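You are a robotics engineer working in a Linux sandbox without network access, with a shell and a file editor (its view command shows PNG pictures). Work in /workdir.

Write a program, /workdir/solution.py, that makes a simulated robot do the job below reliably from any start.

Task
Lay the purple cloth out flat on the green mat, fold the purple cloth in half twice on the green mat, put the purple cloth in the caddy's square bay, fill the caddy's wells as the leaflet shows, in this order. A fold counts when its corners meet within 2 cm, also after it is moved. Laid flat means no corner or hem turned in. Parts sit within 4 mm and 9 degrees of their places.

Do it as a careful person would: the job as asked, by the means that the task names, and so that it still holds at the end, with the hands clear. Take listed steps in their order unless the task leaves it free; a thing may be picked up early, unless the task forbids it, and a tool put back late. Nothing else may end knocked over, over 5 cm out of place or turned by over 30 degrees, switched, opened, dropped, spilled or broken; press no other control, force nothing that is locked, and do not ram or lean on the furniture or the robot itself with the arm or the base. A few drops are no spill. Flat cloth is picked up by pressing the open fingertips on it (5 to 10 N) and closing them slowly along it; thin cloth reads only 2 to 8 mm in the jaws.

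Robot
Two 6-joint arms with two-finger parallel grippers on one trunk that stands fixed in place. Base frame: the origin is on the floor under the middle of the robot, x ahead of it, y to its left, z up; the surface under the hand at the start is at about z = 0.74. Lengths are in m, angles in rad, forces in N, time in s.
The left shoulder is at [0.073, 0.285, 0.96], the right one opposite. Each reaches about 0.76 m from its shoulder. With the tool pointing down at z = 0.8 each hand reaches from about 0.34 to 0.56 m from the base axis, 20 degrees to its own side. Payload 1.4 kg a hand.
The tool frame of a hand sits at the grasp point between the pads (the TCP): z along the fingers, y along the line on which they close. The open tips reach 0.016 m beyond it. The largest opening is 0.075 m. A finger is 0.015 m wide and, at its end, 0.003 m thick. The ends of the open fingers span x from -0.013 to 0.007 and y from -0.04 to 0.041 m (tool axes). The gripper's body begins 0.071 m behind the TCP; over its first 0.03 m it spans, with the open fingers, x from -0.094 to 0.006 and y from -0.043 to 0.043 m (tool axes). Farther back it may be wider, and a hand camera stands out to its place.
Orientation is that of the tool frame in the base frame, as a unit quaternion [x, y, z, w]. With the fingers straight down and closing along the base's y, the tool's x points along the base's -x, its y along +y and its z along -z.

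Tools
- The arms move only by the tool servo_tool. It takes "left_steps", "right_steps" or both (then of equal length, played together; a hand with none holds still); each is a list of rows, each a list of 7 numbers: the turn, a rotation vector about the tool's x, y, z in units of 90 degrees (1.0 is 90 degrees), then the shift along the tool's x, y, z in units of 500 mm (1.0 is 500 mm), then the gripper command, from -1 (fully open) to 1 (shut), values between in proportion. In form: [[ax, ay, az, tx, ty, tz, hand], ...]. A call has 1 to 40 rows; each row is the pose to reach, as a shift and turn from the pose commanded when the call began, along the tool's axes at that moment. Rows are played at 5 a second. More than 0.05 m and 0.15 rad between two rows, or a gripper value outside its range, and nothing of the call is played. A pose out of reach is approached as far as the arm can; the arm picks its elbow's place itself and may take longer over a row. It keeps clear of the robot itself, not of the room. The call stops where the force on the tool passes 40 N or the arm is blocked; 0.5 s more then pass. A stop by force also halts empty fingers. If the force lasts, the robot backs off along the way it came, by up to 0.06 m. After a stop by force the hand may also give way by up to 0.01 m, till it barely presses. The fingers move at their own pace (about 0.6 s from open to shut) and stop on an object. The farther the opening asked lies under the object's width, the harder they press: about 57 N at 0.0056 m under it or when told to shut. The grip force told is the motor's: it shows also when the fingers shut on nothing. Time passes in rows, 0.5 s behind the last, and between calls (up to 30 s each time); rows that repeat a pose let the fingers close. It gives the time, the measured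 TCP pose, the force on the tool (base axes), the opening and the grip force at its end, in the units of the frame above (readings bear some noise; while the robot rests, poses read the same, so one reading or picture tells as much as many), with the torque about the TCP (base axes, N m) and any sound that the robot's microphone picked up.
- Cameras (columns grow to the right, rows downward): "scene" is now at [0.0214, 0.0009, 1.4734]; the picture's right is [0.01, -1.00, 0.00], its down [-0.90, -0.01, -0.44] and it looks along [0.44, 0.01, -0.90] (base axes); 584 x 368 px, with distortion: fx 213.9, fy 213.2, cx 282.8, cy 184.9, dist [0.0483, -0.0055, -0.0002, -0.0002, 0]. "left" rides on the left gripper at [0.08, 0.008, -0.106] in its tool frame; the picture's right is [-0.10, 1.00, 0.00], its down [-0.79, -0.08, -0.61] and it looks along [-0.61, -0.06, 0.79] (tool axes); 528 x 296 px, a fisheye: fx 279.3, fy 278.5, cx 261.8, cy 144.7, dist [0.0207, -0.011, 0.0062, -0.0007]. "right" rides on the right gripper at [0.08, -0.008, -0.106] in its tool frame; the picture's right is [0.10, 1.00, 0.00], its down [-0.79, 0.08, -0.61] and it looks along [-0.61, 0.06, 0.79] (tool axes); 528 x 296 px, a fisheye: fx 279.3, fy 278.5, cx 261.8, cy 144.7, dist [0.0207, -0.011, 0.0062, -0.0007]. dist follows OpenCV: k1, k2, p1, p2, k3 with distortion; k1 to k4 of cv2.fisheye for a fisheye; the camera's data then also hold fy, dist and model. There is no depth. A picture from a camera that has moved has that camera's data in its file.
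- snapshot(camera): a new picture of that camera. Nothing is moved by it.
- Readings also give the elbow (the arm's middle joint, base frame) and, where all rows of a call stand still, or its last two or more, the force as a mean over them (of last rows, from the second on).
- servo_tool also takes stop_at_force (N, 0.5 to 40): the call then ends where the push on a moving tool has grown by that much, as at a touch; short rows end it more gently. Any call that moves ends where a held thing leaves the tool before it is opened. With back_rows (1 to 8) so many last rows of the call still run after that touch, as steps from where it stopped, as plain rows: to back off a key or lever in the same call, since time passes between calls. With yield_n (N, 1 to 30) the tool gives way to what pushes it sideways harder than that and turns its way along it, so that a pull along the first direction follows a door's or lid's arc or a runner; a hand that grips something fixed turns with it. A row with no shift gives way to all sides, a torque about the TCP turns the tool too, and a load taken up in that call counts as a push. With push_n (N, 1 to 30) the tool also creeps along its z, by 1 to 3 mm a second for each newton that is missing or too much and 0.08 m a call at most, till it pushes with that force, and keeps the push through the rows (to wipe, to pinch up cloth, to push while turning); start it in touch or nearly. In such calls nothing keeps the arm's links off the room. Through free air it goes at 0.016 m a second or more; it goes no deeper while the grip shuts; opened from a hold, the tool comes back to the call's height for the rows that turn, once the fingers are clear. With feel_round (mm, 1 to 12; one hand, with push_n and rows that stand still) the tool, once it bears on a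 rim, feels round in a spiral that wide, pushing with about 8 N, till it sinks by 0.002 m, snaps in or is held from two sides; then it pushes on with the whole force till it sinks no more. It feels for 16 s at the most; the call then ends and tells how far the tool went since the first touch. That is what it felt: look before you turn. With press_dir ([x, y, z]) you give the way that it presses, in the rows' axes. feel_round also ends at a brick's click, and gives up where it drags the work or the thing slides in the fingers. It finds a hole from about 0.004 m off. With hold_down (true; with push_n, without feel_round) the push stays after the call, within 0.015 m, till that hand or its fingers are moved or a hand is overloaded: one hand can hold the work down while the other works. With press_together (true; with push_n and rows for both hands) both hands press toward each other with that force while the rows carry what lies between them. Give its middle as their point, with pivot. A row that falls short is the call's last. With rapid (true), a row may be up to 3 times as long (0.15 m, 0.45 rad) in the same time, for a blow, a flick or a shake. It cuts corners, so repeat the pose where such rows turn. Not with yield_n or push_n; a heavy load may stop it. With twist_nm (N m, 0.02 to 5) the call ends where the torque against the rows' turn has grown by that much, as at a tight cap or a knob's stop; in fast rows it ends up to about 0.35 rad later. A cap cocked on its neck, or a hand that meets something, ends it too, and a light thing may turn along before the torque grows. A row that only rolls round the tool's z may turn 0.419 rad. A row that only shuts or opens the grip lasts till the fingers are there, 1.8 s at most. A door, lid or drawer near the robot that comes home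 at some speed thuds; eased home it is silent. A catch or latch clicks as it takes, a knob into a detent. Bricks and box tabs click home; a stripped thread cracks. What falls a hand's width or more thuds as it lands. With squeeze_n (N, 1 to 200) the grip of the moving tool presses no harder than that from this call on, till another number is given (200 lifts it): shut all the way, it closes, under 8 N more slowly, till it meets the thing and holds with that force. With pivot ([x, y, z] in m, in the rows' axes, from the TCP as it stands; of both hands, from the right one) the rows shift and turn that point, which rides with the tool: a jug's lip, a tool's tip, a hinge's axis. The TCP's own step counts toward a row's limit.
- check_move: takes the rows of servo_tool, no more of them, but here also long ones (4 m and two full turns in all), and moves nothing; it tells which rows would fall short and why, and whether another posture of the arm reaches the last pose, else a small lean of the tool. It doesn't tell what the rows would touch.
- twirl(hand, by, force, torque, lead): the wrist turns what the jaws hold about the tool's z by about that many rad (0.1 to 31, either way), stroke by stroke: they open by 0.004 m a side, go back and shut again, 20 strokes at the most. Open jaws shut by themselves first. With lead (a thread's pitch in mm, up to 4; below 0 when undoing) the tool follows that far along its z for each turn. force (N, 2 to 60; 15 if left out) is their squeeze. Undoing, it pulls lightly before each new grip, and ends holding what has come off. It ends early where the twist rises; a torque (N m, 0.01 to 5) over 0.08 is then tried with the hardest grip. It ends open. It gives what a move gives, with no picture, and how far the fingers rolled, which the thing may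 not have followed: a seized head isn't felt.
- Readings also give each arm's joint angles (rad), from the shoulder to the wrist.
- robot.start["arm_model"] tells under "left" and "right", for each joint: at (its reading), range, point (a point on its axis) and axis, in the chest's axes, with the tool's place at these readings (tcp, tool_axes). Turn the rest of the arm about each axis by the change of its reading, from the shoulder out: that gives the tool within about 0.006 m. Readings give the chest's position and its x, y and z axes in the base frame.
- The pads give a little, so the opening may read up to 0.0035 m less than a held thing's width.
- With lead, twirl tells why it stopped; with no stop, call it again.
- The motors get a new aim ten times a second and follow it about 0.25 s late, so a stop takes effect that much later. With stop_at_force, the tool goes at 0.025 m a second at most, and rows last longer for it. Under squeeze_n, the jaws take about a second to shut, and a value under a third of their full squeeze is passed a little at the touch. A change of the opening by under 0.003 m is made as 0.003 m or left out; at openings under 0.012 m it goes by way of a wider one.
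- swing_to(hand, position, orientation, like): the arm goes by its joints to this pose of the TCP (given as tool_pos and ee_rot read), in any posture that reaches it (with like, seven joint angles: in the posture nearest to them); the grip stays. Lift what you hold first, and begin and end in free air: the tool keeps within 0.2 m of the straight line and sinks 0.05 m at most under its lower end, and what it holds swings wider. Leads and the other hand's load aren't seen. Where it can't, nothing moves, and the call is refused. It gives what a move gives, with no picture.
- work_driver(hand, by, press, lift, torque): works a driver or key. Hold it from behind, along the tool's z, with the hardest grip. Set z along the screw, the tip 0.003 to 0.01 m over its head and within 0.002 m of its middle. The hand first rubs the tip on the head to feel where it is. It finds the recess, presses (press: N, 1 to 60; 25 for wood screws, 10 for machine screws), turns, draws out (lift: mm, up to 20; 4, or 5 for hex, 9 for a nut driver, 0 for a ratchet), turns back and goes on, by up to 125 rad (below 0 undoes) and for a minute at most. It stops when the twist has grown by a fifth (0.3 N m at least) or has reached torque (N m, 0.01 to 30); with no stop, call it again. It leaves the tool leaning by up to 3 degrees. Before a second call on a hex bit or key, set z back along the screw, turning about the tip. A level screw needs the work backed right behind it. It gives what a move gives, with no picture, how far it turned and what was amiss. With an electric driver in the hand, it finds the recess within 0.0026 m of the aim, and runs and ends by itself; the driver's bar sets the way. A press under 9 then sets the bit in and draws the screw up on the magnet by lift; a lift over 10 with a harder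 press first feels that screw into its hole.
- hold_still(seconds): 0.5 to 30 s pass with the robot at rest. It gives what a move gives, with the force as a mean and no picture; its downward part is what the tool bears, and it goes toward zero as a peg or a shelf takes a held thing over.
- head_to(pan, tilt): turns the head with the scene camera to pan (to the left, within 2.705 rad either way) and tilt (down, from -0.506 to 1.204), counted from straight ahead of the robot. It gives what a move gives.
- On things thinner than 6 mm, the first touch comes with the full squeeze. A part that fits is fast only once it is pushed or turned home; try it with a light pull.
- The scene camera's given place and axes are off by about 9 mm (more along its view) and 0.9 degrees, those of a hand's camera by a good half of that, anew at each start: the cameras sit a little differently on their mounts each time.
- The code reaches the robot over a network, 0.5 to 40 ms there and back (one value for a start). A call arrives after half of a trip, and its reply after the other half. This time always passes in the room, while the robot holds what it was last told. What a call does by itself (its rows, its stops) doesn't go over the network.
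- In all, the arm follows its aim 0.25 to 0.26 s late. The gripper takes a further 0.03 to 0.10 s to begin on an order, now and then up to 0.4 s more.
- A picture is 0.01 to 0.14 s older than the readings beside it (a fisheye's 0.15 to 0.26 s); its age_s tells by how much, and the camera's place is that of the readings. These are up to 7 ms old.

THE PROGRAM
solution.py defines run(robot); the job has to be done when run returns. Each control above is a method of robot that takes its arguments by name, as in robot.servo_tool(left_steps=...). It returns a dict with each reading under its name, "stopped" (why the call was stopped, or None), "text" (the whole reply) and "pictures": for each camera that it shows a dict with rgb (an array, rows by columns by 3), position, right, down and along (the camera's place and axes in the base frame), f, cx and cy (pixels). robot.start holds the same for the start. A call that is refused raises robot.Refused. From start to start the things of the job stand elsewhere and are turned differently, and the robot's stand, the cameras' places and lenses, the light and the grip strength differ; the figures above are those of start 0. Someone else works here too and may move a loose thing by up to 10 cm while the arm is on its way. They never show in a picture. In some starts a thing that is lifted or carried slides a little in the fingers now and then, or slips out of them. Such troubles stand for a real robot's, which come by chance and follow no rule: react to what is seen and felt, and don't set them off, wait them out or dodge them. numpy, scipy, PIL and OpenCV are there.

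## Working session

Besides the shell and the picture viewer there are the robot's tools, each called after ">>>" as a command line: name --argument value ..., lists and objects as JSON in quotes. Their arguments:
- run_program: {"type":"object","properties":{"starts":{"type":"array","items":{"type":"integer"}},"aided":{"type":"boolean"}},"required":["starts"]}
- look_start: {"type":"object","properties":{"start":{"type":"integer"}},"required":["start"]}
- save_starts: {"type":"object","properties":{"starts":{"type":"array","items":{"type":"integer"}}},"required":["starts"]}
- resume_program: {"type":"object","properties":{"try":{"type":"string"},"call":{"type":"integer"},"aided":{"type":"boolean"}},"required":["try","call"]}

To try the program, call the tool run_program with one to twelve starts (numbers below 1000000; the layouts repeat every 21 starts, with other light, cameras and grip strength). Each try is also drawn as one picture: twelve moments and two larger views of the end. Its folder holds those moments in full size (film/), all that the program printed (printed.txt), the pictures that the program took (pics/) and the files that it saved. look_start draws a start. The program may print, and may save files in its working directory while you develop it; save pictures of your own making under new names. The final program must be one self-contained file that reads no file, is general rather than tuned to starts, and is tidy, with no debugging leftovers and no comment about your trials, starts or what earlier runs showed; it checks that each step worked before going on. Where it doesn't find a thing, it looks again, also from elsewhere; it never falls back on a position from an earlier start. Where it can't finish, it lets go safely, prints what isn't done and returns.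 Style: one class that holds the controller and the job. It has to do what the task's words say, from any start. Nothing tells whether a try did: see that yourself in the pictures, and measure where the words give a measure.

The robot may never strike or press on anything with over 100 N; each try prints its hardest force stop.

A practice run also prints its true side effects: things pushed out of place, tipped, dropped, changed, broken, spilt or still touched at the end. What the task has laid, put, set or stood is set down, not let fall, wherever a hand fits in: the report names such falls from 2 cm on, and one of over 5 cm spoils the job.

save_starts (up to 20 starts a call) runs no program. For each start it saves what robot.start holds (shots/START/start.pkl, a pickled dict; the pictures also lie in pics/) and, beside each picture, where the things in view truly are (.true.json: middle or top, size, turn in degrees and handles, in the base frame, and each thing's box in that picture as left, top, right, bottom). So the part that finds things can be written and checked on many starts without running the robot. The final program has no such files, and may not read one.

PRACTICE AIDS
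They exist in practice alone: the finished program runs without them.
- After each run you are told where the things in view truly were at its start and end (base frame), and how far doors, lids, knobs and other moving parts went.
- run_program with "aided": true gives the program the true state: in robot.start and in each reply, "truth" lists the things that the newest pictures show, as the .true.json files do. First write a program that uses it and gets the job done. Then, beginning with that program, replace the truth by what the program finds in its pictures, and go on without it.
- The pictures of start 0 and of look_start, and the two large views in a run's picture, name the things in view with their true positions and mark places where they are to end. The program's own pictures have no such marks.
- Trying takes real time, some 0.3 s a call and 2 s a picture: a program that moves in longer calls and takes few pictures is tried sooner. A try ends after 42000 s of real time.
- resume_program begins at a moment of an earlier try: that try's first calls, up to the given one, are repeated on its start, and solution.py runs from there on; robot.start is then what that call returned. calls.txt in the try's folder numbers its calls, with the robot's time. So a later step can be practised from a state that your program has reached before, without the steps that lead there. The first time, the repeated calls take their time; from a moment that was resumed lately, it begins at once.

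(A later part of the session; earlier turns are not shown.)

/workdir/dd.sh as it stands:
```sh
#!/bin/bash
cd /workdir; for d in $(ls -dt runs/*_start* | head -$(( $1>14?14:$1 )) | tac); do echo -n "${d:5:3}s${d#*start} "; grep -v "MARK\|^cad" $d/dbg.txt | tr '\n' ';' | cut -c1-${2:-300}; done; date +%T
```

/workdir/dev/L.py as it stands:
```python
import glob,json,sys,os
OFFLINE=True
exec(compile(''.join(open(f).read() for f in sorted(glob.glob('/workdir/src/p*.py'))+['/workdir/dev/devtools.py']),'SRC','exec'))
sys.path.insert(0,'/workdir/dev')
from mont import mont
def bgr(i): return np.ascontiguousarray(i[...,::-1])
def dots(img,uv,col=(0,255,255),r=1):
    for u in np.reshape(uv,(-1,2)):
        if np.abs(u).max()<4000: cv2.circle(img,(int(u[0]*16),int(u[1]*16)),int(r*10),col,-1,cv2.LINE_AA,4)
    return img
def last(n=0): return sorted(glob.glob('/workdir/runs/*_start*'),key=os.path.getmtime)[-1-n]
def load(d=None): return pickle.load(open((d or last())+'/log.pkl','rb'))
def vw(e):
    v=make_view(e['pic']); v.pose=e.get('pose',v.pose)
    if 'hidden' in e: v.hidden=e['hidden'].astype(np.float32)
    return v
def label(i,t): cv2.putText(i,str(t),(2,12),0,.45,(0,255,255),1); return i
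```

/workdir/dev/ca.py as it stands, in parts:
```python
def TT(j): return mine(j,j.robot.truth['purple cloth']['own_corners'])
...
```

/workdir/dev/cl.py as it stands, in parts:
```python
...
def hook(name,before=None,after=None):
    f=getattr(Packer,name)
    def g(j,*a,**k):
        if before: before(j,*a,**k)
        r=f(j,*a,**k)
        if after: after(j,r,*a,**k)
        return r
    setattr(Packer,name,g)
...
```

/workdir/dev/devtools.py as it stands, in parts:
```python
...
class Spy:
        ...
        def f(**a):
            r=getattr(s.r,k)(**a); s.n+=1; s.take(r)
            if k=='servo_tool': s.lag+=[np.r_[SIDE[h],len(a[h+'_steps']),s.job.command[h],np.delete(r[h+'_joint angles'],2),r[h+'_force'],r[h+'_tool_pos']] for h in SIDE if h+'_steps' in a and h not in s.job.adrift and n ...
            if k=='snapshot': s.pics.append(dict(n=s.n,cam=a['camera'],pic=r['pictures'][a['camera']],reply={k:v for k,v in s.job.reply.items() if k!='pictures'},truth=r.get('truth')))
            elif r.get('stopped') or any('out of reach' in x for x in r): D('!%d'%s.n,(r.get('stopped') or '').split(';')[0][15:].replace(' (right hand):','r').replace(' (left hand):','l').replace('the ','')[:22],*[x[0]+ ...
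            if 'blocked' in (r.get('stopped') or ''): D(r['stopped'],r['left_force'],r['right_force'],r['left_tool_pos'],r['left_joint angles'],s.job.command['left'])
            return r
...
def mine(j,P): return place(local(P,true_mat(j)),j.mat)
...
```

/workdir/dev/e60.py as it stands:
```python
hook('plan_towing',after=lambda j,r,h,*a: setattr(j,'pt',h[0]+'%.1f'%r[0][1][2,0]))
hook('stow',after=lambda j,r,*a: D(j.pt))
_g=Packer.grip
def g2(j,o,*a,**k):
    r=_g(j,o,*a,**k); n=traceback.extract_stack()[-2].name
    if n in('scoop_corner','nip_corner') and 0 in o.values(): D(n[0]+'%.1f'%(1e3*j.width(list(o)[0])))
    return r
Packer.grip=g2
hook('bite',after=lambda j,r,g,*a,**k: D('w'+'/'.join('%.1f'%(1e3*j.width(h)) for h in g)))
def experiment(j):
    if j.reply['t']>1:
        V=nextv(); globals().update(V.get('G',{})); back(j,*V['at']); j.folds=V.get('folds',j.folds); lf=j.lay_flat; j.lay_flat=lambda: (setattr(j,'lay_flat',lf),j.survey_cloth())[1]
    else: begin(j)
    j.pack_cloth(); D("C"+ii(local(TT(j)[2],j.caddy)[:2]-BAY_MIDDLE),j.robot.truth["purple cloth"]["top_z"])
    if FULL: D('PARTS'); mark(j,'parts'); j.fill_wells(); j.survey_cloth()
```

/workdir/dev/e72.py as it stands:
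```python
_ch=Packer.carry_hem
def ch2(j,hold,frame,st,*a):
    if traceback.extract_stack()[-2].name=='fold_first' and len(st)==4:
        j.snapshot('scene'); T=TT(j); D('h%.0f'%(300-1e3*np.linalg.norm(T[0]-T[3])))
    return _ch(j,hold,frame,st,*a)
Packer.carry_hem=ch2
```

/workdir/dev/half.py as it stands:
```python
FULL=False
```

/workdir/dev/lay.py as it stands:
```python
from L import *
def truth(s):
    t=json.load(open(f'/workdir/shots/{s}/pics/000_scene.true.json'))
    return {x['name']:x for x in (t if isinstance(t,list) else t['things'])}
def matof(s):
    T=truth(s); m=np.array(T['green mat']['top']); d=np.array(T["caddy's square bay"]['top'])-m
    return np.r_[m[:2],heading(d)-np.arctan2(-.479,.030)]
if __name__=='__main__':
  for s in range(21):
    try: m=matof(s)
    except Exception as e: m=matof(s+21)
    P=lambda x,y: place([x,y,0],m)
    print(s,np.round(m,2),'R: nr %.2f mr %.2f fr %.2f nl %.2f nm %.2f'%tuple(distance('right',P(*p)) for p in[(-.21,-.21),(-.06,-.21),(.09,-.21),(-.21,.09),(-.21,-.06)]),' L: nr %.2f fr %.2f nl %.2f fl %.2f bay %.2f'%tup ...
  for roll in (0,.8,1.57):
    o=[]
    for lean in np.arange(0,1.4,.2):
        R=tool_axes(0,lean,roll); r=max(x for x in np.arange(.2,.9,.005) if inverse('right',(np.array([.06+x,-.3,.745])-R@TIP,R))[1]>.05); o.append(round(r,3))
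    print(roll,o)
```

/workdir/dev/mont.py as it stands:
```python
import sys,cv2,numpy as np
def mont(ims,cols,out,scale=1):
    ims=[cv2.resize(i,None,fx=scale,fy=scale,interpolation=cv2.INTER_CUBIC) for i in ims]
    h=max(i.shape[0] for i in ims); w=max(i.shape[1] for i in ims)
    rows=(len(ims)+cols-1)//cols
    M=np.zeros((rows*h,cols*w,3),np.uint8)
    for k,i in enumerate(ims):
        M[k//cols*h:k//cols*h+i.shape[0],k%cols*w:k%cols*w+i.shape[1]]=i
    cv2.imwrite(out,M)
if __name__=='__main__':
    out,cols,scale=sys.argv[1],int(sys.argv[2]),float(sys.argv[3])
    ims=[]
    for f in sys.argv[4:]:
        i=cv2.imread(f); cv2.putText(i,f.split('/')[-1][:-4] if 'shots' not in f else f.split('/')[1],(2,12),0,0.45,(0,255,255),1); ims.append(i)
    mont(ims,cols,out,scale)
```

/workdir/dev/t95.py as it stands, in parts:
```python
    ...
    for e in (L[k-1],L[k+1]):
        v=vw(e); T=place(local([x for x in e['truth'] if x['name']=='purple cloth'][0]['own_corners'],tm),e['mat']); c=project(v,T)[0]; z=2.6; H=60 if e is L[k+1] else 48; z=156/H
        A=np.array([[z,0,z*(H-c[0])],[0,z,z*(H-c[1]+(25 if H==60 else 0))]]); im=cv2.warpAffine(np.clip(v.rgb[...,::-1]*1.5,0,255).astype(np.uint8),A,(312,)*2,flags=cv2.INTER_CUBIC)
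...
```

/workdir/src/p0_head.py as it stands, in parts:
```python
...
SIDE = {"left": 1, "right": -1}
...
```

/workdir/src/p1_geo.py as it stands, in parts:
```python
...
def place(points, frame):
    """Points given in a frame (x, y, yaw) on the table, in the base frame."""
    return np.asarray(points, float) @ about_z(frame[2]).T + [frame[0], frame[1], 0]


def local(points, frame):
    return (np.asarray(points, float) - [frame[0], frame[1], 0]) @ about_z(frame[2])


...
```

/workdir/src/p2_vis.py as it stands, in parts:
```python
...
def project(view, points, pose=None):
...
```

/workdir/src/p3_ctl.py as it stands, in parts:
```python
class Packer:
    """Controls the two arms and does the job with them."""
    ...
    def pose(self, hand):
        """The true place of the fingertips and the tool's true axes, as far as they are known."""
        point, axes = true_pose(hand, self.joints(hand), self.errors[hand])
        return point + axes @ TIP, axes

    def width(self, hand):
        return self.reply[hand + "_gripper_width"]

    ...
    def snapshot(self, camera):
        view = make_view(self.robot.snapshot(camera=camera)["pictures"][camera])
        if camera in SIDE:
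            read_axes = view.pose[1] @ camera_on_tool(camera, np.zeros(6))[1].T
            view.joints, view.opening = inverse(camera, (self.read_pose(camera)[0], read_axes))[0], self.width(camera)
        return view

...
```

>>> run_program --starts '[231,232,233,235,238,240,242,244,246,247,249,251]' --aided true

```text
start 231: the program ran to its end; ended at 278 s after 175 calls; force stops 0; side effects: none; picture: runs/202_start231/film.png
truly, at the start (base frame, m): purple cloth middle [0.394, -0.103, 0.749], its own corners [[0.497, -0.137, 0.762], [0.211, -0.103, 0.766], [0.267, -0.099, 0.748], [0.549, -0.03, 0.743]], 43% lying open; green mat top [0.376, 0.191, 0.741], turned -77.0 degrees; caddy's square bay top [0.517, -0.268, 0.745], turned -77.0 degrees; wax tin middle [0.315, -0.39, 0.76], turned 96.0 degrees; chrome paste tin middle [0.383, -0.455, 0.76], turned -109.0 degrees; alloy polish bottle middle [0.378, -0.337, 0.782], turned -143.0 degrees; touch-up paint bottle middle [0.245, -0.412, 0.77], turned -130.0 degrees; visor spray bottle middle [0.303, -0.475, 0.785], turned 6.0 degrees; saddle soap bottle middle [0.279, -0.33, 0.78], turned 141.0 degrees; spoke brush middle [0.24, -0.201, 0.777], turned -31.0 degrees
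truly, at the end (base frame, m):

start 232: the program ran to its end; ended at 273 s after 174 calls; force stops 0; side effects: none; picture: runs/202_start232/film.png
truly, at the start (base frame, m): purple cloth middle [0.424, -0.208, 0.749], its own corners [[0.522, -0.254, 0.762], [0.242, -0.185, 0.766], [0.299, -0.187, 0.748], [0.587, -0.154, 0.743]], 43% lying open; green mat top [0.443, 0.086, 0.741], turned -84.0 degrees; caddy's square bay top [0.526, -0.386, 0.745], turned -84.0 degrees; wax tin middle [0.265, -0.42, 0.76], turned 27.0 degrees; chrome paste tin middle [0.364, -0.424, 0.76], turned 151.0 degrees; alloy polish bottle middle [0.278, -0.541, 0.782], turned 158.0 degrees; touch-up paint bottle middle [0.348, -0.5, 0.77], turned -160.0 degrees; visor spray bottle middle [0.312, -0.651, 0.785], turned 32.0 degrees; saddle soap bottle middle [0.374, -0.335, 0.78], turned 28.0 degrees; spoke brush middle [0.405, -0.608, 0.777], turned 71.0 degrees
truly, at the end (base frame, m):

start 233: the program ran to its end; ended at 284 s after 180 calls; force stops 0; side effects: none; picture: runs/202_start233/film.png
truly, at the start (base frame, m): purple cloth middle [0.501, 0.01, 0.749], its own corners [[0.594, -0.045, 0.762], [0.322, 0.05, 0.766], [0.378, 0.042, 0.748], [0.668, 0.048, 0.743]], 43% lying open; green mat top [0.548, 0.301, 0.741], turned -89.0 degrees; caddy's square bay top [0.585, -0.177, 0.745], turned -89.0 degrees; wax tin middle [0.412, -0.128, 0.76], turned -57.0 degrees; chrome paste tin middle [0.372, -0.392, 0.76], turned -126.0 degrees; alloy polish bottle middle [0.427, -0.319, 0.782], turned -61.0 degrees; touch-up paint bottle middle [0.361, -0.295, 0.77], turned 110.0 degrees; visor spray bottle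 middle [0.364, -0.221, 0.785], turned -42.0 degrees; saddle soap bottle middle [0.31, -0.083, 0.78], turned 64.0 degrees; spoke brush middle [0.422, -0.212, 0.777], turned 42.0 degrees; caddy middle [0.586, -0.238, 0.755], turned -89.0 degrees
truly, at the end (base frame, m):

start 235: the program ran to its end; ended at 301 s after 188 calls; force stops 0; side effects: none; picture: runs/202_start235/film.png
truly, at the start (base frame, m): purple cloth middle [0.485, 0.067, 0.749], its own corners [[0.561, -0.01, 0.762], [0.322, 0.151, 0.766], [0.375, 0.129, 0.748], [0.656, 0.061, 0.743]], 43% lying open; green mat top [0.604, 0.336, 0.741], turned -104.0 degrees; caddy's square bay top [0.519, -0.136, 0.745], turned -104.0 degrees; wax tin middle [0.35, -0.135, 0.76], turned 37.0 degrees; chrome paste tin middle [0.296, -0.302, 0.76], turned -45.0 degrees; alloy polish bottle middle [0.336, -0.237, 0.782], turned -118.0 degrees; touch-up paint bottle middle [0.283, -0.121, 0.77], turned 80.0 degrees; visor spray bottle middle [0.225, -0.309, 0.785], turned 80.0 degrees; saddle soap bottle middle [0.289, -0.025, 0.78], turned -131.0 degrees; spoke brush middle [0.202, -0.25, 0.777], turned 137.0 degrees; caddy middle [0.504, -0.195, 0.755], turned -104.0 degrees
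truly, at the end (base frame, m):

start 238: the program ran to its end; ended at 322 s after 204 calls; force stops 0; side effects: none; picture: runs/202_start238/film.png
truly, at the start (base frame, m): purple cloth middle [0.459, 0.081, 0.749], its own corners [[0.562, 0.047, 0.762], [0.276, 0.082, 0.766], [0.332, 0.086, 0.748], [0.614, 0.154, 0.743]], 43% lying open; green mat top [0.442, 0.375, 0.741], turned -77.0 degrees; caddy's square bay top [0.582, -0.084, 0.745], turned -77.0 degrees; wax tin middle [0.43, -0.119, 0.76], turned -78.0 degrees; chrome paste tin middle [0.496, -0.331, 0.76], turned -81.0 degrees; alloy polish bottle middle [0.392, -0.057, 0.782], turned 8.0 degrees; touch-up paint bottle middle [0.318, -0.111, 0.77], turned 51.0 degrees; visor spray bottle middle [0.422, -0.281, 0.785], turned -30.0 degrees; saddle soap bottle middle [0.37, -0.153, 0.78], turned 107.0 degrees; spoke brush middle [0.39, -0.361, 0.777], turned -106.0 degrees
truly, at the end (base frame, m):

start 240: the program ran to its end; ended at 437 s after 275 calls; force stops 0; side effects: none; picture: runs/202_start240/film.png
truly, at the start (base frame, m): purple cloth middle [0.444, 0.077, 0.749], its own corners [[0.552, 0.077, 0.762], [0.27, 0.02, 0.766], [0.322, 0.042, 0.748], [0.568, 0.195, 0.743]], 43% lying open; green mat top [0.335, 0.351, 0.741], turned -58.0 degrees; caddy's square bay top [0.612, -0.041, 0.745], turned -58.0 degrees; wax tin middle [0.456, -0.142, 0.76], turned 160.0 degrees; chrome paste tin middle [0.543, -0.28, 0.76], turned -63.0 degrees; alloy polish bottle middle [0.486, -0.214, 0.782], turned 154.0 degrees; touch-up paint bottle middle [0.546, -0.206, 0.77], turned -146.0 degrees; visor spray bottle middle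 [0.487, -0.337, 0.785], turned -43.0 degrees; saddle soap bottle middle [0.374, -0.101, 0.78], turned -163.0 degrees; spoke brush middle [0.415, -0.217, 0.777], turned 168.0 degrees
truly, at the end (base frame, m):

start 242: the program ran to its end; ended at 308 s after 185 calls; force stops 0; side effects: none; picture: runs/202_start242/film.png
truly, at the start (base frame, m): purple cloth middle [0.531, -0.209, 0.749], its own corners [[0.628, -0.255, 0.762], [0.349, -0.187, 0.766], [0.405, -0.189, 0.748], [0.693, -0.155, 0.743]], 43% lying open; green mat top [0.549, 0.085, 0.741], turned -83.0 degrees; caddy's square bay top [0.633, -0.387, 0.745], turned -83.0 degrees; wax tin middle [0.412, -0.489, 0.76], turned 68.0 degrees; chrome paste tin middle [0.462, -0.358, 0.76], turned -9.0 degrees; alloy polish bottle middle [0.499, -0.573, 0.782], turned 27.0 degrees; touch-up paint bottle middle [0.444, -0.639, 0.77], turned 32.0 degrees; visor spray bottle middle [0.435, -0.583, 0.785], turned -165.0 degrees; saddle soap bottle middle [0.396, -0.343, 0.78], turned -105.0 degrees; spoke brush middle [0.495, -0.501, 0.777], turned 171.0 degrees
truly, at the end (base frame, m):

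start 244: the program ran to its end; ended at 270 s after 171 calls; force stops 0; side effects: none; picture: runs/202_start244/film.png
truly, at the start (base frame, m): purple cloth middle [0.466, -0.228, 0.749], its own corners [[0.565, -0.271, 0.762], [0.284, -0.21, 0.766], [0.341, -0.211, 0.748], [0.628, -0.17, 0.744]], 42% lying open; green mat top [0.499, 0.062, 0.741], turned -82.0 degrees; caddy's square bay top [0.593, -0.408, 0.745], turned -82.0 degrees; wax tin middle [0.367, -0.499, 0.76], turned 136.0 degrees; chrome paste tin middle [0.439, -0.627, 0.76], turned 69.0 degrees; alloy polish bottle middle [0.345, -0.366, 0.782], turned -81.0 degrees; touch-up paint bottle middle [0.451, -0.516, 0.77], turned -21.0 degrees; visor spray bottle middle [0.41, -0.563, 0.785], turned -87.0 degrees; saddle soap bottle middle [0.43, -0.404, 0.78], turned 171.0 degrees; spoke brush middle [0.334, -0.569, 0.777], turned 102.0 degrees
truly, at the end (base frame, m):

start 246: the program ran to its end; ended at 300 s after 180 calls; force stops 0; side effects: none; picture: runs/202_start246/film.png
truly, at the start (base frame, m): purple cloth middle [0.52, 0.054, 0.749], its own corners [[0.604, -0.013, 0.762], [0.348, 0.118, 0.766], [0.402, 0.103, 0.748], [0.69, 0.069, 0.743]], 43% lying open; green mat top [0.606, 0.336, 0.741], turned -97.0 degrees; caddy's square bay top [0.577, -0.143, 0.745], turned -97.0 degrees; wax tin middle [0.334, -0.17, 0.76], turned -175.0 degrees; chrome paste tin middle [0.393, -0.343, 0.76], turned -31.0 degrees; alloy polish bottle middle [0.401, -0.262, 0.782], turned 119.0 degrees; touch-up paint bottle middle [0.326, -0.303, 0.77], turned -99.0 degrees; visor spray bottle middle [0.313, -0.243, 0.785], turned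 140.0 degrees; saddle soap bottle middle [0.358, -0.074, 0.78], turned 42.0 degrees; spoke brush middle [0.417, -0.145, 0.777], turned -44.0 degrees; caddy middle [0.57, -0.203, 0.755], turned -97.0 degrees
truly, at the end (base frame, m):

start 247: the program ran to its end; ended at 282 s after 181 calls; force stops 0; side effects: none; picture: runs/202_start247/film.png
truly, at the start (base frame, m): purple cloth middle [0.491, -0.181, 0.749], its own corners [[0.589, -0.226, 0.762], [0.309, -0.16, 0.766], [0.366, -0.162, 0.748], [0.654, -0.126, 0.743]], 43% lying open; green mat top [0.507, 0.113, 0.741], turned -83.0 degrees; caddy's square bay top [0.595, -0.359, 0.745], turned -83.0 degrees; wax tin middle [0.443, -0.525, 0.76], turned 32.0 degrees; chrome paste tin middle [0.366, -0.461, 0.76], turned -83.0 degrees; alloy polish bottle middle [0.317, -0.226, 0.782], turned -176.0 degrees; touch-up paint bottle middle [0.447, -0.423, 0.77], turned -144.0 degrees; visor spray bottle middle [0.449, -0.604, 0.785], turned -143.0 degrees; saddle soap bottle middle [0.365, -0.397, 0.78], turned 143.0 degrees; spoke brush middle [0.441, -0.335, 0.777], turned 30.0 degrees
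truly, at the end (base frame, m):

start 249: the program ran to its end; ended at 287 s after 179 calls; force stops 0; side effects: none; picture: runs/202_start249/film.png
truly, at the start (base frame, m): purple cloth middle [0.41, -0.176, 0.749], its own corners [[0.506, -0.225, 0.762], [0.229, -0.147, 0.766], [0.286, -0.151, 0.748], [0.575, -0.128, 0.743]], 43% lying open; green mat top [0.439, 0.117, 0.741], turned -85.0 degrees; caddy's square bay top [0.506, -0.357, 0.745], turned -85.0 degrees; wax tin middle [0.338, -0.324, 0.76], turned -78.0 degrees; chrome paste tin middle [0.366, -0.425, 0.76], turned -81.0 degrees; alloy polish bottle middle [0.303, -0.437, 0.782], turned -162.0 degrees; touch-up paint bottle middle [0.307, -0.499, 0.77], turned 20.0 degrees; visor spray bottle middle [0.368, -0.494, 0.785], turned -38.0 degrees; saddle soap bottle middle [0.232, -0.352, 0.78], turned 24.0 degrees; spoke brush middle [0.323, -0.565, 0.777], turned 166.0 degrees; caddy middle [0.511, -0.418, 0.755], turned -85.0 degrees
truly, at the end (base frame, m):

start 251: the program ran to its end; ended at 370 s after 235 calls; force stops 0; side effects: none; picture: runs/202_start251/film.png
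truly, at the start (base frame, m): purple cloth middle [0.516, -0.191, 0.749], its own corners [[0.617, -0.229, 0.762], [0.333, -0.183, 0.766], [0.389, -0.181, 0.748], [0.674, -0.124, 0.743]], 43% lying open; green mat top [0.511, 0.104, 0.741], turned -79.0 degrees; caddy's square bay top [0.631, -0.36, 0.745], turned -79.0 degrees; wax tin middle [0.493, -0.434, 0.76], turned -71.0 degrees; chrome paste tin middle [0.487, -0.528, 0.76], turned -114.0 degrees; alloy polish bottle middle [0.471, -0.35, 0.782], turned 72.0 degrees; touch-up paint bottle middle [0.429, -0.458, 0.77], turned 133.0 degrees; visor spray bottle middle [0.402, -0.535, 0.785], turned 51.0 degrees; saddle soap bottle middle [0.359, -0.311, 0.78], turned 93.0 degrees; spoke brush middle [0.479, -0.603, 0.777], turned 114.0 degrees
truly, at the end (base frame, m):
```

```bash
cd /workdir; ./dd.sh 12 330
```

```text
202s233 n6.3;!55  r:meet the other ar;s2.7;@76 open 0.99 s293;w2.7/2.4;h13;@110 A4/12 B0/7;w4.5;tow161(-23 -154)3deg;@149 A3/8 B0/7 D7/10 M12;w8.1;b -3/-2 0/0 -5/-8;t 1/-1 3/6 10/5;r-0.3;@175 A0/5 B3/13 D12/6 M13;C(-72 62) 0.78;
202s232 n8.0;s2.7;@78 open 1.0 s290;w7.6/3.0;h11;@109 A2/13 B4/7;w4.2;@141 A0/5 B4/7 D5/-1 M8;w8.0;b -2/-2 0/0 -4/-3;t -7/-9 0/1 -4/-6;r-0.1;@169 A-9/-6 B3/7 D-3/-10 M18;C(-77 72) 0.781;
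202s244 n4.2;s2.8;@76 open 0.99 s288;w2.4/3.6;h12;@107 A-3/15 B2/12;w5.4;@138 A0/9 B4/1 D2/-1 M10;w8.6;b 0/0 0/0 -3/-4;t 8/3 4/-1 20/0;r-0.4;@166 A9/12 B8/0 D20/-6 M21;C(-57 72) 0.783;
202s247 n3.2;s2.6;@80 open 1.0 s295;w2.2/2.9;h10;@111 A-11/14 B0/10;w5.4;tow40(-6 -38)2deg;@150 A-5/18 B7/17 D8/21 M22;w8.0;b -1/0 -1/0 0/-1;t -1/2 2/3 4/-2;r-0.3;@176 A-7/20 B8/19 D11/17 M21;C(-64 68) 0.781;
202s246 n6.7;s2.5;@77 open 1.0 s296;w3.6/2.8;h18;@109 A-4/11 B2/5;w6.7;tow141(-3 -130)-0deg;@147 A-1/7 B7/9 D4/6 M11;w8.1;b 0/0 1/0 -3/-2;t 0/-1 -3/-5 -2/-11;r-0.6;@175 A-1/5 B4/3 D0/-7 M12;C(-87 61) 0.778;
202s235 n6.8;s2.9;@78 open 1.0 s293;w4.7/3.1;h32;@112 A-5/14 B4/10;w7.8;tow146(-23 -140)3deg;@151 A-10/10 B8/16 D-3/11 M19;w8.6;b -1/-1 0/0 -1/-1;t 0/8 2/5 2/3;r-0.7;@183 A-11/18 B10/20 D-2/13 M22;C(-74 59) 0.781;
202s249 n4.2;s2.6;@76 open 0.99 s285;w2.6/2.6;h9;@106 A-2/11 B1/6;w4.2;tow40(-1 -35)1deg;@146 A4/7 B1/-2 D7/-3 M10;w7.7;b -1/0 -1/-1 -4/-5;t -2/1 0/1 10/1;r-0.2;@174 A2/9 B1/-2 D14/-6 M19;C(-74 71) 0.782;
202s231 n3.7;s3.7;@74 open 1.0 s286;w2.5/3.4;h9;@105 A-2/16 B5/11;w8.4;tow56(1 -49)-3deg;@144 A3/11 B9/-2 D69/-78 M111;w8.1;b 0/1 0/1 -78/73;t -9/2 -5/1 8/1;r-0.3;@170 A-6/15 B4/0 D-1/-4 M20;C(-90 55) 0.791;
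202s238 n7.3;s2.9;@78 open 1.0 s294;w2.7;!94  l:the arm can't tak;!96  l:the arm can't tak;@99 open 0.99 s293;w7.5/3.2;h17;@131 A-7/11 B1/8;w6.7;tow153(-8 -142)-4deg;@169 A-6/11 B4/6 D2/7 M13;w8.3;b -1/1 0/1 -2/-1;t -4/3 -1/-3 -3/-1;r-0.4;@199 A-12/15 B3/4 D-4/5 M19;C(-71 69) 0.78;
202s242 !53 3l held thing left too;n3.6;s2.5;@78 open 1.0 s297;w2.5/2.2;h8;@110 A2/12 B1/8;w3.6;tow40(-5 -32)3deg;@152 A4/15 B1/8 D-1/8 M16;w7.8;b -1/-1 1/0 -4/-5;t -4/6 1/5 3/6;r-0.5;@180 A-3/18 B3/13 D-3/9 M18;C(-71 59) 0.779;
202s251 !53 3l held thing left too;n2.8;s3.1;@78 open 1.0 s296;w2.5/2.5;h11;@110 A-1/9 B0/5;w4.8;@141 ODD(162 222)0.82 A12/12 B0/5 D-9/-125 M139;no free hem of the cloth is to be seen;n3.9;a corner of the cloth is not where it was expected;n4.5;n5.0;no free hem of the cloth is to be seen;no free hem of the cloth is to be seen;no free he
202s240 n7.4;s2.7;@78 open 0.99 s290 NOTFLAT;w2.8;@94 open 0.93 s262 NOTFLAT;w2.7/2.9;@123 open 0.98 s280;w4.1;@143 open 0.97 s287 NOTFLAT;w2.9/3.2;h10;@173 A3/13 B0/7;w7.3;the fingers missed a layer of the cloth;@205 A0/13 B0/7;w6.1;tow168(-16 -163)-3deg;@245 A2/15 B2/6 D-13/-4 M24;w7.4;b -1/0 0/0 -7/-7;t -7/-4 -2/-5 2/-5;r-0.5;@270 A-
06:48:30
```

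```bash
cd /workdir/dev && cat t75.py; python3 - <<'E'
from lay import *
for d in('202_start251','202_start231','199_start223'):
    print(d,[e.get('tag') for e in load('/workdir/runs/'+d) if 'tag' in e and 110<e['n']<150])
E
sed -n '128,142p' ../runs/202_start251/calls.txt | cut -c1-160
```

```text
import sys,glob,pickle,cv2,numpy as np
from mont import *
ims=[]
for pat in sys.argv[1].split(','):
  for d in sorted(glob.glob('/workdir/runs/'+pat)):
    for e in pickle.load(open(d+'/log.pkl','rb')):
        if any(e.get('tag','').startswith(t) for t in sys.argv[2].split(',')):
            i=np.clip(e['pic']['rgb'][...,::-1]*1.3,0,255).astype(np.uint8).copy()
            if len(sys.argv)>5: x0,y0,x1,y1=map(int,sys.argv[5].split(',')); i=i[y0:y1,x0:x1].copy()
            cv2.putText(i,d.split('start')[1]+' '+e['tag'][:8]+' %d'%e['n'],(2,10),0,.35,(0,255,255)); ims.append(i)
mont(ims,int(sys.argv[3]),'/workdir/view/a.png',float(sys.argv[4]))
202_start251 ['bite_strip l114', 'bite_strip l119', 'bite_strip l122', 'left_behind l133', 'Xc2', 'Xc0', 'Xc0']
202_start231 ['bite_strip l114', 'bite_strip l117', 'left_behind l130', 'tow_strip l134', 'tow_strip l137', 'Xc2', 'stow r147']
199_start223 ['Xc1', 'bite_strip l118', 'bite_strip l123', 'bite_strip l126', 'left_behind l140', 'Xc2', 'Xc0']
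128 206.4 s servo_tool
129 209.1 s servo_tool
130 209.8 s servo_tool
131 212.0 s servo_tool
132 213.0 s hold_still
133 213.0 s snapshot
134 216.4 s servo_tool
135 217.2 s servo_tool
136 217.9 s servo_tool
137 219.0 s servo_tool
138 220.1 s servo_tool
139 221.5 s servo_tool
140 225.0 s servo_tool
141 225.0 s snapshot
142 225.8 s servo_tool
```

```bash
cd /workdir/dev && cat > t97.py <<'E'
from lay import *
from mont import *
import sys
ims=[]
for d in sum([sorted(glob.glob('/workdir/runs/'+p)) for p in sys.argv[1].split(',')],[]):
    s=int(d.split('start')[1])%21
    try: tm=matof(s)
    except Exception: tm=matof(s+21)
    L=[e for e in load(d) if 'tag' in e]
    for t in sys.argv[2].split(','):
        e=[e for e in L if e['tag'].startswith(t)][0]
        v=vw(e); T=place(local([x for x in e['truth'] if x['name']=='purple cloth'][0]['own_corners'],tm),e['mat']); P=project(v,T)
        if t[0]=='X': c=project(v,place([.07,-.09,.75],(*T[2,:2],e['mat'][2]))[None])[0]; H=45
        else: c=np.array([262,120]); H=130
        z=156/H; A=np.array([[z,0,z*(H-c[0])],[0,z,z*(H-c[1])]]); im=cv2.warpAffine(np.clip(v.rgb[...,::-1]*1.5,0,255).astype(np.uint8),A,(312,)*2,flags=cv2.INTER_CUBIC)
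        for n,p in zip('ABCD',P): q=(A@[*p,1]).astype(int); cv2.circle(im,tuple(q),1,(0,255,255),-1); cv2.putText(im,n,tuple(q+[3,0]),0,.3,(0,255,255))
        cv2.putText(im,d.split('start')[1]+' '+e['tag'],(2,10),0,.35,(0,255,255)); ims.append(im)
mont(ims,int(sys.argv[3]),'/workdir/view/a.png',float(sys.argv[4]))
E
python3 t97.py 202_start251,202_start231,199_start223,202_start232,202_start244,202_start249 left_b,Xc2 6 .75
```

```text
(no output)
```

View /workdir/view/a.png

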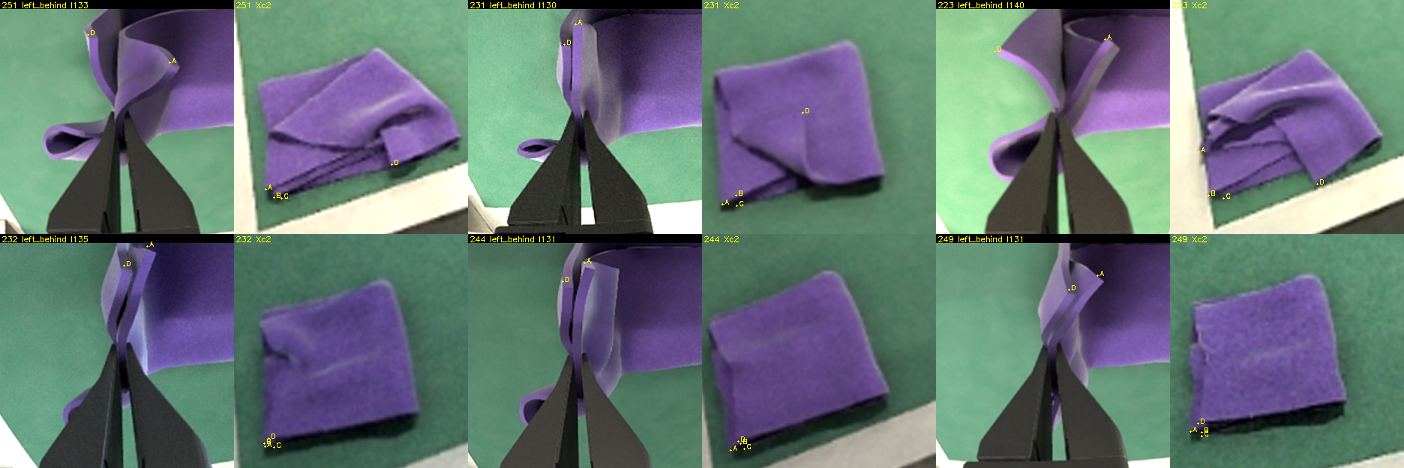

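```bash
cd /workdir && cat > dev/e75.py <<'E'
TR=[]; SPLIT=('fold_second',)
def trace(j,tag,cam='scene'):
    v=j.snapshot(cam); j.robot.pics.pop(); c=j.robot.truth['purple cloth']
    TR.append(dict(tag=tag,T=TT(j),q={h:j.pose(h) for h in SIDE},w={h:j.width(h) for h in SIDE},F={h:j.reply[h+'_force'] for h in SIDE},top=c['top_z'],mid=mine(j,c['middle']),mat=j.mat,caddy=j.caddy,im=v.rgb,cam=cam,mount=j.mount.get(cam)))
    pickle.dump(TR,open('trace.pkl','wb'))
def _st(): return [f.name for f in traceback.extract_stack() if f.name not in('g','g2','<lambda>','_st','cy2','gr2','se2')]
_cy=Packer.carry
def cy2(j,routes,*a):
    s=_st()[-1]
    if s not in('fold_second','tow_strip','stow','lift_layers'): return _cy(j,routes,*a)
    (h,r),=routes.items()
    if s in SPLIT:
        for i,p in enumerate(r): _cy(j,{h:[p]},*a); trace(j,s[:4]+str(i),h); TR[-1]['goal']=p
    else: _cy(j,routes,*a); trace(j,s[:4],h); TR[-1]['goal']=r[-1]
Packer.carry=cy2
hook('bite',before=lambda j,g,*a: j.folds and trace(j,'pre%d'%j.folds),after=lambda j,r,g,*a: j.folds and (trace(j,'bit%d'%j.folds,list(g)[0]),TR[-1].update(pin=r)))
hook('slip_out',before=lambda j,h,o: trace(j,'set'+_st()[-1][:4],h),after=lambda j,r,h,o: trace(j,'out'+_st()[-1][:4],h))
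hook('grip',after=lambda j,r,o,*a,**k: _st()[-1]=='slip_out' and trace(j,'opn'+_st()[-2][:4],list(o)[0]))
hook('survey_cloth',after=lambda j,s: j.folds==2 and trace(j,'sur'))
E
./mk.sh dev/cl.py dev/pa.py dev/ca.py dev/half.py dev/e60.py dev/e72.py dev/e75.py
```

```text
NO ATTR pt 2188
```

>>> run_program --starts '[251,223,231,253,255,258,260,262,264,266,268,271]' --aided true

```text
start 251: the program ran to its end; ended at 216 s after 130 calls; force stops 0; side effects: none; picture: runs/203_start251/film.png
truly, at the start (base frame, m): purple cloth middle [0.516, -0.191, 0.749], its own corners [[0.617, -0.229, 0.762], [0.333, -0.183, 0.766], [0.389, -0.181, 0.748], [0.674, -0.124, 0.743]], 43% lying open; green mat top [0.511, 0.104, 0.741], turned -79.0 degrees; caddy's square bay top [0.631, -0.36, 0.745], turned -79.0 degrees; wax tin middle [0.493, -0.434, 0.76], turned -71.0 degrees; chrome paste tin middle [0.487, -0.528, 0.76], turned -114.0 degrees; alloy polish bottle middle [0.471, -0.35, 0.782], turned 72.0 degrees; touch-up paint bottle middle [0.429, -0.458, 0.77], turned 133.0 degrees; visor spray bottle middle [0.402, -0.535, 0.785], turned 51.0 degrees; saddle soap bottle middle [0.359, -0.311, 0.78], turned 93.0 degrees; spoke brush middle [0.479, -0.603, 0.777], turned 114.0 degrees
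truly, at the end (base frame, m):

start 223: the program ran to its end; ended at 205 s after 126 calls; force stops 0; side effects: none; picture: runs/203_start223/film.png
truly, at the start (base frame, m): purple cloth middle [0.466, -0.228, 0.749], its own corners [[0.565, -0.271, 0.762], [0.284, -0.21, 0.766], [0.341, -0.211, 0.748], [0.628, -0.17, 0.744]], 42% lying open; green mat top [0.499, 0.062, 0.741], turned -82.0 degrees; caddy's square bay top [0.593, -0.408, 0.745], turned -82.0 degrees; wax tin middle [0.367, -0.499, 0.76], turned 136.0 degrees; chrome paste tin middle [0.439, -0.627, 0.76], turned 69.0 degrees; alloy polish bottle middle [0.345, -0.366, 0.782], turned -81.0 degrees; touch-up paint bottle middle [0.451, -0.516, 0.77], turned -21.0 degrees; visor spray bottle middle [0.41, -0.563, 0.785], turned -87.0 degrees; saddle soap bottle middle [0.43, -0.404, 0.78], turned 171.0 degrees; spoke brush middle [0.334, -0.569, 0.777], turned 102.0 degrees; caddy middle [0.601, -0.469, 0.755], turned -82.0 degrees
truly, at the end (base frame, m):

start 231: the program ran to its end; ended at 204 s after 126 calls; force stops 0; side effects: none; picture: runs/203_start231/film.png
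truly, at the start (base frame, m): purple cloth middle [0.394, -0.103, 0.749], its own corners [[0.497, -0.137, 0.762], [0.211, -0.103, 0.766], [0.267, -0.099, 0.748], [0.549, -0.03, 0.743]], 43% lying open; green mat top [0.376, 0.191, 0.741], turned -77.0 degrees; caddy's square bay top [0.517, -0.268, 0.745], turned -77.0 degrees; wax tin middle [0.315, -0.39, 0.76], turned 96.0 degrees; chrome paste tin middle [0.383, -0.455, 0.76], turned -109.0 degrees; alloy polish bottle middle [0.378, -0.337, 0.782], turned -143.0 degrees; touch-up paint bottle middle [0.245, -0.412, 0.77], turned -130.0 degrees; visor spray bottle middle [0.303, -0.475, 0.785], turned 6.0 degrees; saddle soap bottle middle [0.279, -0.33, 0.78], turned 141.0 degrees; spoke brush middle [0.24, -0.201, 0.777], turned -31.0 degrees
truly, at the end (base frame, m):

start 253: the program ran to its end; ended at 214 s after 129 calls; force stops 0; side effects: none; picture: runs/203_start253/film.png
truly, at the start (base frame, m): purple cloth middle [0.424, -0.208, 0.749], its own corners [[0.522, -0.254, 0.762], [0.242, -0.185, 0.766], [0.299, -0.187, 0.748], [0.587, -0.154, 0.743]], 43% lying open; green mat top [0.443, 0.086, 0.741], turned -84.0 degrees; caddy's square bay top [0.526, -0.386, 0.745], turned -84.0 degrees; wax tin middle [0.265, -0.42, 0.76], turned 27.0 degrees; chrome paste tin middle [0.364, -0.424, 0.76], turned 151.0 degrees; alloy polish bottle middle [0.278, -0.541, 0.782], turned 158.0 degrees; touch-up paint bottle middle [0.348, -0.5, 0.77], turned -160.0 degrees; visor spray bottle middle [0.312, -0.651, 0.785], turned 32.0 degrees; saddle soap bottle middle [0.374, -0.335, 0.78], turned 28.0 degrees; spoke brush middle [0.405, -0.608, 0.777], turned 71.0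 degrees; caddy middle [0.532, -0.446, 0.755], turned -84.0 degrees
truly, at the end (base frame, m):

start 255: the program ran to its end; ended at 252 s after 154 calls; force stops 0; side effects: none; picture: runs/203_start255/film.png
truly, at the start (base frame, m): purple cloth middle [0.547, 0.027, 0.749], its own corners [[0.631, -0.041, 0.762], [0.375, 0.091, 0.766], [0.43, 0.075, 0.748], [0.718, 0.041, 0.743]], 43% lying open; green mat top [0.633, 0.309, 0.741], turned -97.0 degrees; caddy's square bay top [0.605, -0.17, 0.745], turned -97.0 degrees; wax tin middle [0.457, -0.186, 0.76], turned -97.0 degrees; chrome paste tin middle [0.376, -0.358, 0.76], turned -109.0 degrees; alloy polish bottle middle [0.419, -0.284, 0.782], turned -168.0 degrees; touch-up paint bottle middle [0.451, -0.083, 0.77], turned -45.0 degrees; visor spray bottle middle [0.367, -0.117, 0.785], turned 2.0 degrees; saddle soap bottle middle [0.354, -0.186, 0.78], turned 33.0 degrees; spoke brush middle [0.329, -0.271, 0.777], turned 82.0 degrees; caddy middle [0.598, -0.231, 0.755], turned -97.0 degrees
truly, at the end (base frame, m):

start 258: the program ran to its end; ended at 205 s after 126 calls; force stops 0; side effects: none; picture: runs/203_start258/film.png
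truly, at the start (base frame, m): purple cloth middle [0.402, -0.211, 0.749], its own corners [[0.491, -0.272, 0.762], [0.225, -0.161, 0.766], [0.281, -0.172, 0.748], [0.571, -0.183, 0.743]], 43% lying open; green mat top [0.465, 0.076, 0.741], turned -92.0 degrees; caddy's square bay top [0.475, -0.403, 0.745], turned -92.0 degrees; wax tin middle [0.285, -0.437, 0.76], turned 117.0 degrees; chrome paste tin middle [0.298, -0.593, 0.76], turned 167.0 degrees; alloy polish bottle middle [0.216, -0.639, 0.782], turned -40.0 degrees; touch-up paint bottle middle [0.237, -0.309, 0.77], turned 69.0 degrees; visor spray bottle middle [0.25, -0.529, 0.785], turned 114.0 degrees; saddle soap bottle middle [0.312, -0.524, 0.78], turned -96.0 degrees; spoke brush middle [0.217, -0.38, 0.777], turned -76.0 degrees; caddy middle [0.473, -0.464, 0.755], turned -92.0 degrees
truly, at the end (base frame, m):

start 260: the program ran to its end; ended at 223 s after 130 calls; force stops 0; side effects: none; picture: runs/203_start260/film.png
truly, at the start (base frame, m): purple cloth middle [0.429, 0.107, 0.749], its own corners [[0.517, 0.046, 0.762], [0.253, 0.159, 0.766], [0.308, 0.148, 0.748], [0.598, 0.133, 0.743]], 43% lying open; green mat top [0.495, 0.394, 0.741], turned -93.0 degrees; caddy's square bay top [0.5, -0.085, 0.745], turned -93.0 degrees; wax tin middle [0.306, -0.125, 0.76], turned 164.0 degrees; chrome paste tin middle [0.352, -0.001, 0.76], turned 111.0 degrees; alloy polish bottle middle [0.244, -0.031, 0.782], turned 36.0 degrees; touch-up paint bottle middle [0.243, -0.194, 0.77], turned -21.0 degrees; visor spray bottle middle [0.348, -0.193, 0.785], turned 21.0 degrees; saddle soap bottle middle [0.261, -0.256, 0.78], turned -136.0 degrees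; spoke brush middle [0.338, -0.313, 0.777], turned -81.0 degrees; caddy middle [0.496, -0.146, 0.755], turned -93.0 degrees
truly, at the end (base frame, m):

start 262: the program ran to its end; ended at 222 s after 131 calls; force stops 0; side effects: none; picture: runs/203_start262/film.png
truly, at the start (base frame, m): purple cloth middle [0.482, 0.069, 0.749], its own corners [[0.571, 0.008, 0.762], [0.306, 0.12, 0.766], [0.362, 0.109, 0.748], [0.652, 0.096, 0.743]], 43% lying open; green mat top [0.548, 0.356, 0.741], turned -93.0 degrees; caddy's square bay top [0.554, -0.123, 0.745], turned -93.0 degrees; wax tin middle [0.314, -0.125, 0.76], turned -27.0 degrees; chrome paste tin middle [0.35, -0.248, 0.76], turned -39.0 degrees; alloy polish bottle middle [0.312, -0.05, 0.782], turned 32.0 degrees; touch-up paint bottle middle [0.354, -0.328, 0.77], turned 153.0 degrees; visor spray bottle middle [0.404, -0.327, 0.785], turned -62.0 degrees; saddle soap bottle middle [0.417, -0.05, 0.78], turned 150.0 degrees; spoke brush middle [0.394, -0.154, 0.777], turned 117.0 degrees; caddy middle [0.551, -0.184, 0.755], turned -93.0 degrees
truly, at the end (base frame, m):

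start 264: the program ran to its end; ended at 208 s after 126 calls; force stops 0; side effects: none; picture: runs/203_start264/film.png
truly, at the start (base frame, m): purple cloth middle [0.425, -0.22, 0.749], its own corners [[0.515, -0.279, 0.762], [0.247, -0.174, 0.766], [0.303, -0.184, 0.748], [0.593, -0.188, 0.743]], 43% lying open; green mat top [0.481, 0.069, 0.741], turned -91.0 degrees; caddy's square bay top [0.502, -0.41, 0.745], turned -91.0 degrees; wax tin middle [0.354, -0.432, 0.76], turned -89.0 degrees; chrome paste tin middle [0.328, -0.62, 0.76], turned 100.0 degrees; alloy polish bottle middle [0.352, -0.337, 0.782], turned -26.0 degrees; touch-up paint bottle middle [0.353, -0.501, 0.77], turned -58.0 degrees; visor spray bottle middle [0.258, -0.597, 0.785], turned 107.0 degrees; saddle soap bottle middle [0.259, -0.447, 0.78], turned 88.0 degrees; spoke brush middle [0.245, -0.385, 0.777], turned -16.0 degrees; caddy middle [0.501, -0.471, 0.755], turned -91.0 degrees
truly, at the end (base frame, m):

start 266: the program ran to its end; ended at 217 s after 132 calls; force stops 0; side effects: none; picture: runs/203_start266/film.png
truly, at the start (base frame, m): purple cloth middle [0.511, 0.047, 0.749], its own corners [[0.604, -0.008, 0.762], [0.332, 0.086, 0.766], [0.388, 0.079, 0.748], [0.678, 0.085, 0.743]], 43% lying open; green mat top [0.557, 0.338, 0.741], turned -89.0 degrees; caddy's square bay top [0.596, -0.14, 0.745], turned -89.0 degrees; wax tin middle [0.418, -0.08, 0.76], turned -17.0 degrees; chrome paste tin middle [0.442, -0.241, 0.76], turned 85.0 degrees; alloy polish bottle middle [0.447, -0.323, 0.782], turned -72.0 degrees; touch-up paint bottle middle [0.341, -0.212, 0.77], turned 87.0 degrees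; visor spray bottle middle [0.353, -0.359, 0.785], turned 80.0 degrees; saddle soap bottle middle [0.401, -0.165, 0.78], turned -20.0 degrees; spoke brush middle [0.331, -0.023, 0.777], turned 53.0 degrees
truly, at the end (base frame, m):

start 268: the program ran to its end; ended at 204 s after 128 calls; force stops 0; side effects: none; picture: runs/203_start268/film.png
truly, at the start (base frame, m): purple cloth middle [0.491, -0.181, 0.749], its own corners [[0.589, -0.226, 0.762], [0.309, -0.16, 0.766], [0.366, -0.162, 0.748], [0.654, -0.126, 0.743]], 43% lying open; green mat top [0.507, 0.113, 0.741], turned -83.0 degrees; caddy's square bay top [0.595, -0.359, 0.745], turned -83.0 degrees; wax tin middle [0.443, -0.525, 0.76], turned 32.0 degrees; chrome paste tin middle [0.366, -0.461, 0.76], turned -83.0 degrees; alloy polish bottle middle [0.317, -0.226, 0.782], turned -176.0 degrees; touch-up paint bottle middle [0.447, -0.423, 0.77], turned -144.0 degrees; visor spray bottle middle [0.449, -0.604, 0.785], turned -143.0 degrees; saddle soap bottle middle [0.365, -0.397, 0.78], turned 143.0 degrees; spoke brush middle [0.441, -0.335, 0.777], turned 30.0 degrees
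truly, at the end (base frame, m):

start 271: the program ran to its end; ended at 244 s after 149 calls; force stops 0; side effects: none; picture: runs/203_start271/film.png
truly, at the start (base frame, m): purple cloth middle [0.477, 0.059, 0.749], its own corners [[0.584, 0.065, 0.762], [0.306, -0.009, 0.766], [0.357, 0.016, 0.748], [0.594, 0.184, 0.743]], 43% lying open; green mat top [0.352, 0.326, 0.741], turned -55.0 degrees; caddy's square bay top [0.651, -0.049, 0.745], turned -55.0 degrees; wax tin middle [0.549, -0.165, 0.76], turned -64.0 degrees; chrome paste tin middle [0.569, -0.356, 0.76], turned 127.0 degrees; alloy polish bottle middle [0.506, -0.255, 0.782], turned -2.0 degrees; touch-up paint bottle middle [0.423, -0.13, 0.77], turned 67.0 degrees; visor spray bottle middle [0.578, -0.227, 0.785], turned 84.0 degrees; saddle soap bottle middle [0.474, -0.201, 0.78], turned 53.0 degrees; spoke brush middle [0.474, -0.079, 0.777], turned 132.0 degrees
truly, at the end (base frame, m):
```

```bash
cd /workdir; ./dd.sh 12 260
```

```text
203s266 @79 open 1.0 s289;w8.6/2.7;h16;@113 A0/15 B0/9;EXC KeyError('middle') ['experiment:2200', 'pack_cloth:1715', 'fold_second:1600', 'bite_strip:1576', '<lambda>:2223', 'trace:2211'];
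203s268 @78 open 1.0 s294;w2.4/3.2;h13;@109 A-5/18 B2/11;EXC KeyError('middle') ['experiment:2200', 'pack_cloth:1715', 'fold_second:1600', 'bite_strip:1576', '<lambda>:2223', 'trace:2211'];
203s258 @77 open 1.0 s287;w6.5/2.5;h9;@107 A-1/14 B2/8;EXC KeyError('middle') ['experiment:2200', 'pack_cloth:1715', 'fold_second:1600', 'bite_strip:1576', '<lambda>:2223', 'trace:2211'];
203s231 @77 open 0.99 s284;w2.2/2.5;h10;@107 A0/14 B-7/8;EXC KeyError('middle') ['experiment:2200', 'pack_cloth:1715', 'fold_second:1600', 'bite_strip:1576', '<lambda>:2223', 'trace:2211'];
203s264 @77 open 0.99 s285;w2.3/2.3;h8;@107 A-2/14 B1/10;EXC KeyError('middle') ['experiment:2200', 'pack_cloth:1715', 'fold_second:1600', 'bite_strip:1576', '<lambda>:2223', 'trace:2211'];
203s223 !52 3l held thing left too;@76 open 1.0 s298;w6.5/2.6;h2;@107 A-5/15 B6/11;EXC KeyError('middle') ['experiment:2200', 'pack_cloth:1715', 'fold_second:1600', 'bite_strip:1576', '<lambda>:2223', 'trace:2211'];
203s262 @79 open 1.0 s295;w2.6/3.1;h17;@112 A-1/15 B5/12;EXC KeyError('middle') ['experiment:2200', 'pack_cloth:1715', 'fold_second:1600', 'bite_strip:1576', '<lambda>:2223', 'trace:2211'];
203s251 @81 open 0.98 s293;w8.1/2.5;h10;@111 A-2/11 B3/7;EXC KeyError('middle') ['experiment:2200', 'pack_cloth:1715', 'fold_second:1600', 'bite_strip:1576', '<lambda>:2223', 'trace:2211'];
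203s253 @79 open 1.0 s290;w6.2/3.1;h9;@110 A0/9 B1/2;EXC KeyError('middle') ['experiment:2200', 'pack_cloth:1715', 'fold_second:1600', 'bite_strip:1576', '<lambda>:2223', 'trace:2211'];
203s260 WRONG alloy (-5 -255) U;WRONG touch (-26 166) U;@78 open 0.99 s283;w2.4/2.7;h17;@111 A3/14 B0/7;EXC KeyError('middle') ['experiment:2200', 'pack_cloth:1715', 'fold_second:1600', 'bite_strip:1576', '<lambda>:2223', 'trace:2211'];
203s271 @80 open 1.0 s294;w4.1;@97 open 0.97 s280 NOTFLAT;!99  l:meet the robot's ;w6.9/2.8;h14;@130 A5/17 B8/10;EXC KeyError('middle') ['experiment:2200', 'pack_cloth:1715', 'fold_second:1600', 'bite_strip:1576', '<lambda>:2223', 'trace:2211'];
203s255 @78 open 1.0 s294;w4.5/26.9;a corner of the cloth was missed or bunched up;@102 open 0.99 s289;w3.8/4.2;h20;@135 A-3/6 B-2/-3;EXC KeyError('middle') ['experiment:2200', 'pack_cloth:1715', 'fold_second:1600', 'bite_strip:1576', '<lambda>:2223', 'trace:2211'];
07:00:53
```

```bash
cd /workdir && sed -i "s/mid=mine(j,c\['middle'\]),//" dev/e75.py && python3 - <<'E'
import pickle
L=pickle.load(open('/workdir/runs/203_start251/log.pkl','rb')); print([x for x in L[-1]['truth'] if x['name']=='purple cloth'])
E
sed -i "s/def trace(j,tag,cam='scene'):/def trace(j,tag,cam='scene'):\n    if cam!='scene': j.snapshot('scene'); j.robot.pics.pop()/" dev/e75.py; sed -i "/if cam!='scene': j.snapshot/d" dev/e75.py
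./mk.sh dev/cl.py dev/pa.py dev/ca.py dev/half.py dev/e60.py dev/e72.py dev/e75.py
```

```text
[{'name': 'purple cloth', 'centre': [0.39, 0.125, 0.748], 'corners': [[0.431, 0.286, 0.747], [0.288, 0.257, 0.756], [0.357, -0.041, 0.749], [0.493, -0.004, 0.76]], 'top_z': 0.761, 'own_corners': [[0.353, -0.03, 0.757], [0.288, 0.257, 0.756], [0.286, 0.249, 0.744], [0.357, -0.041, 0.749]], 'lies_open': 0.52}]
NO ATTR pt 2188
```

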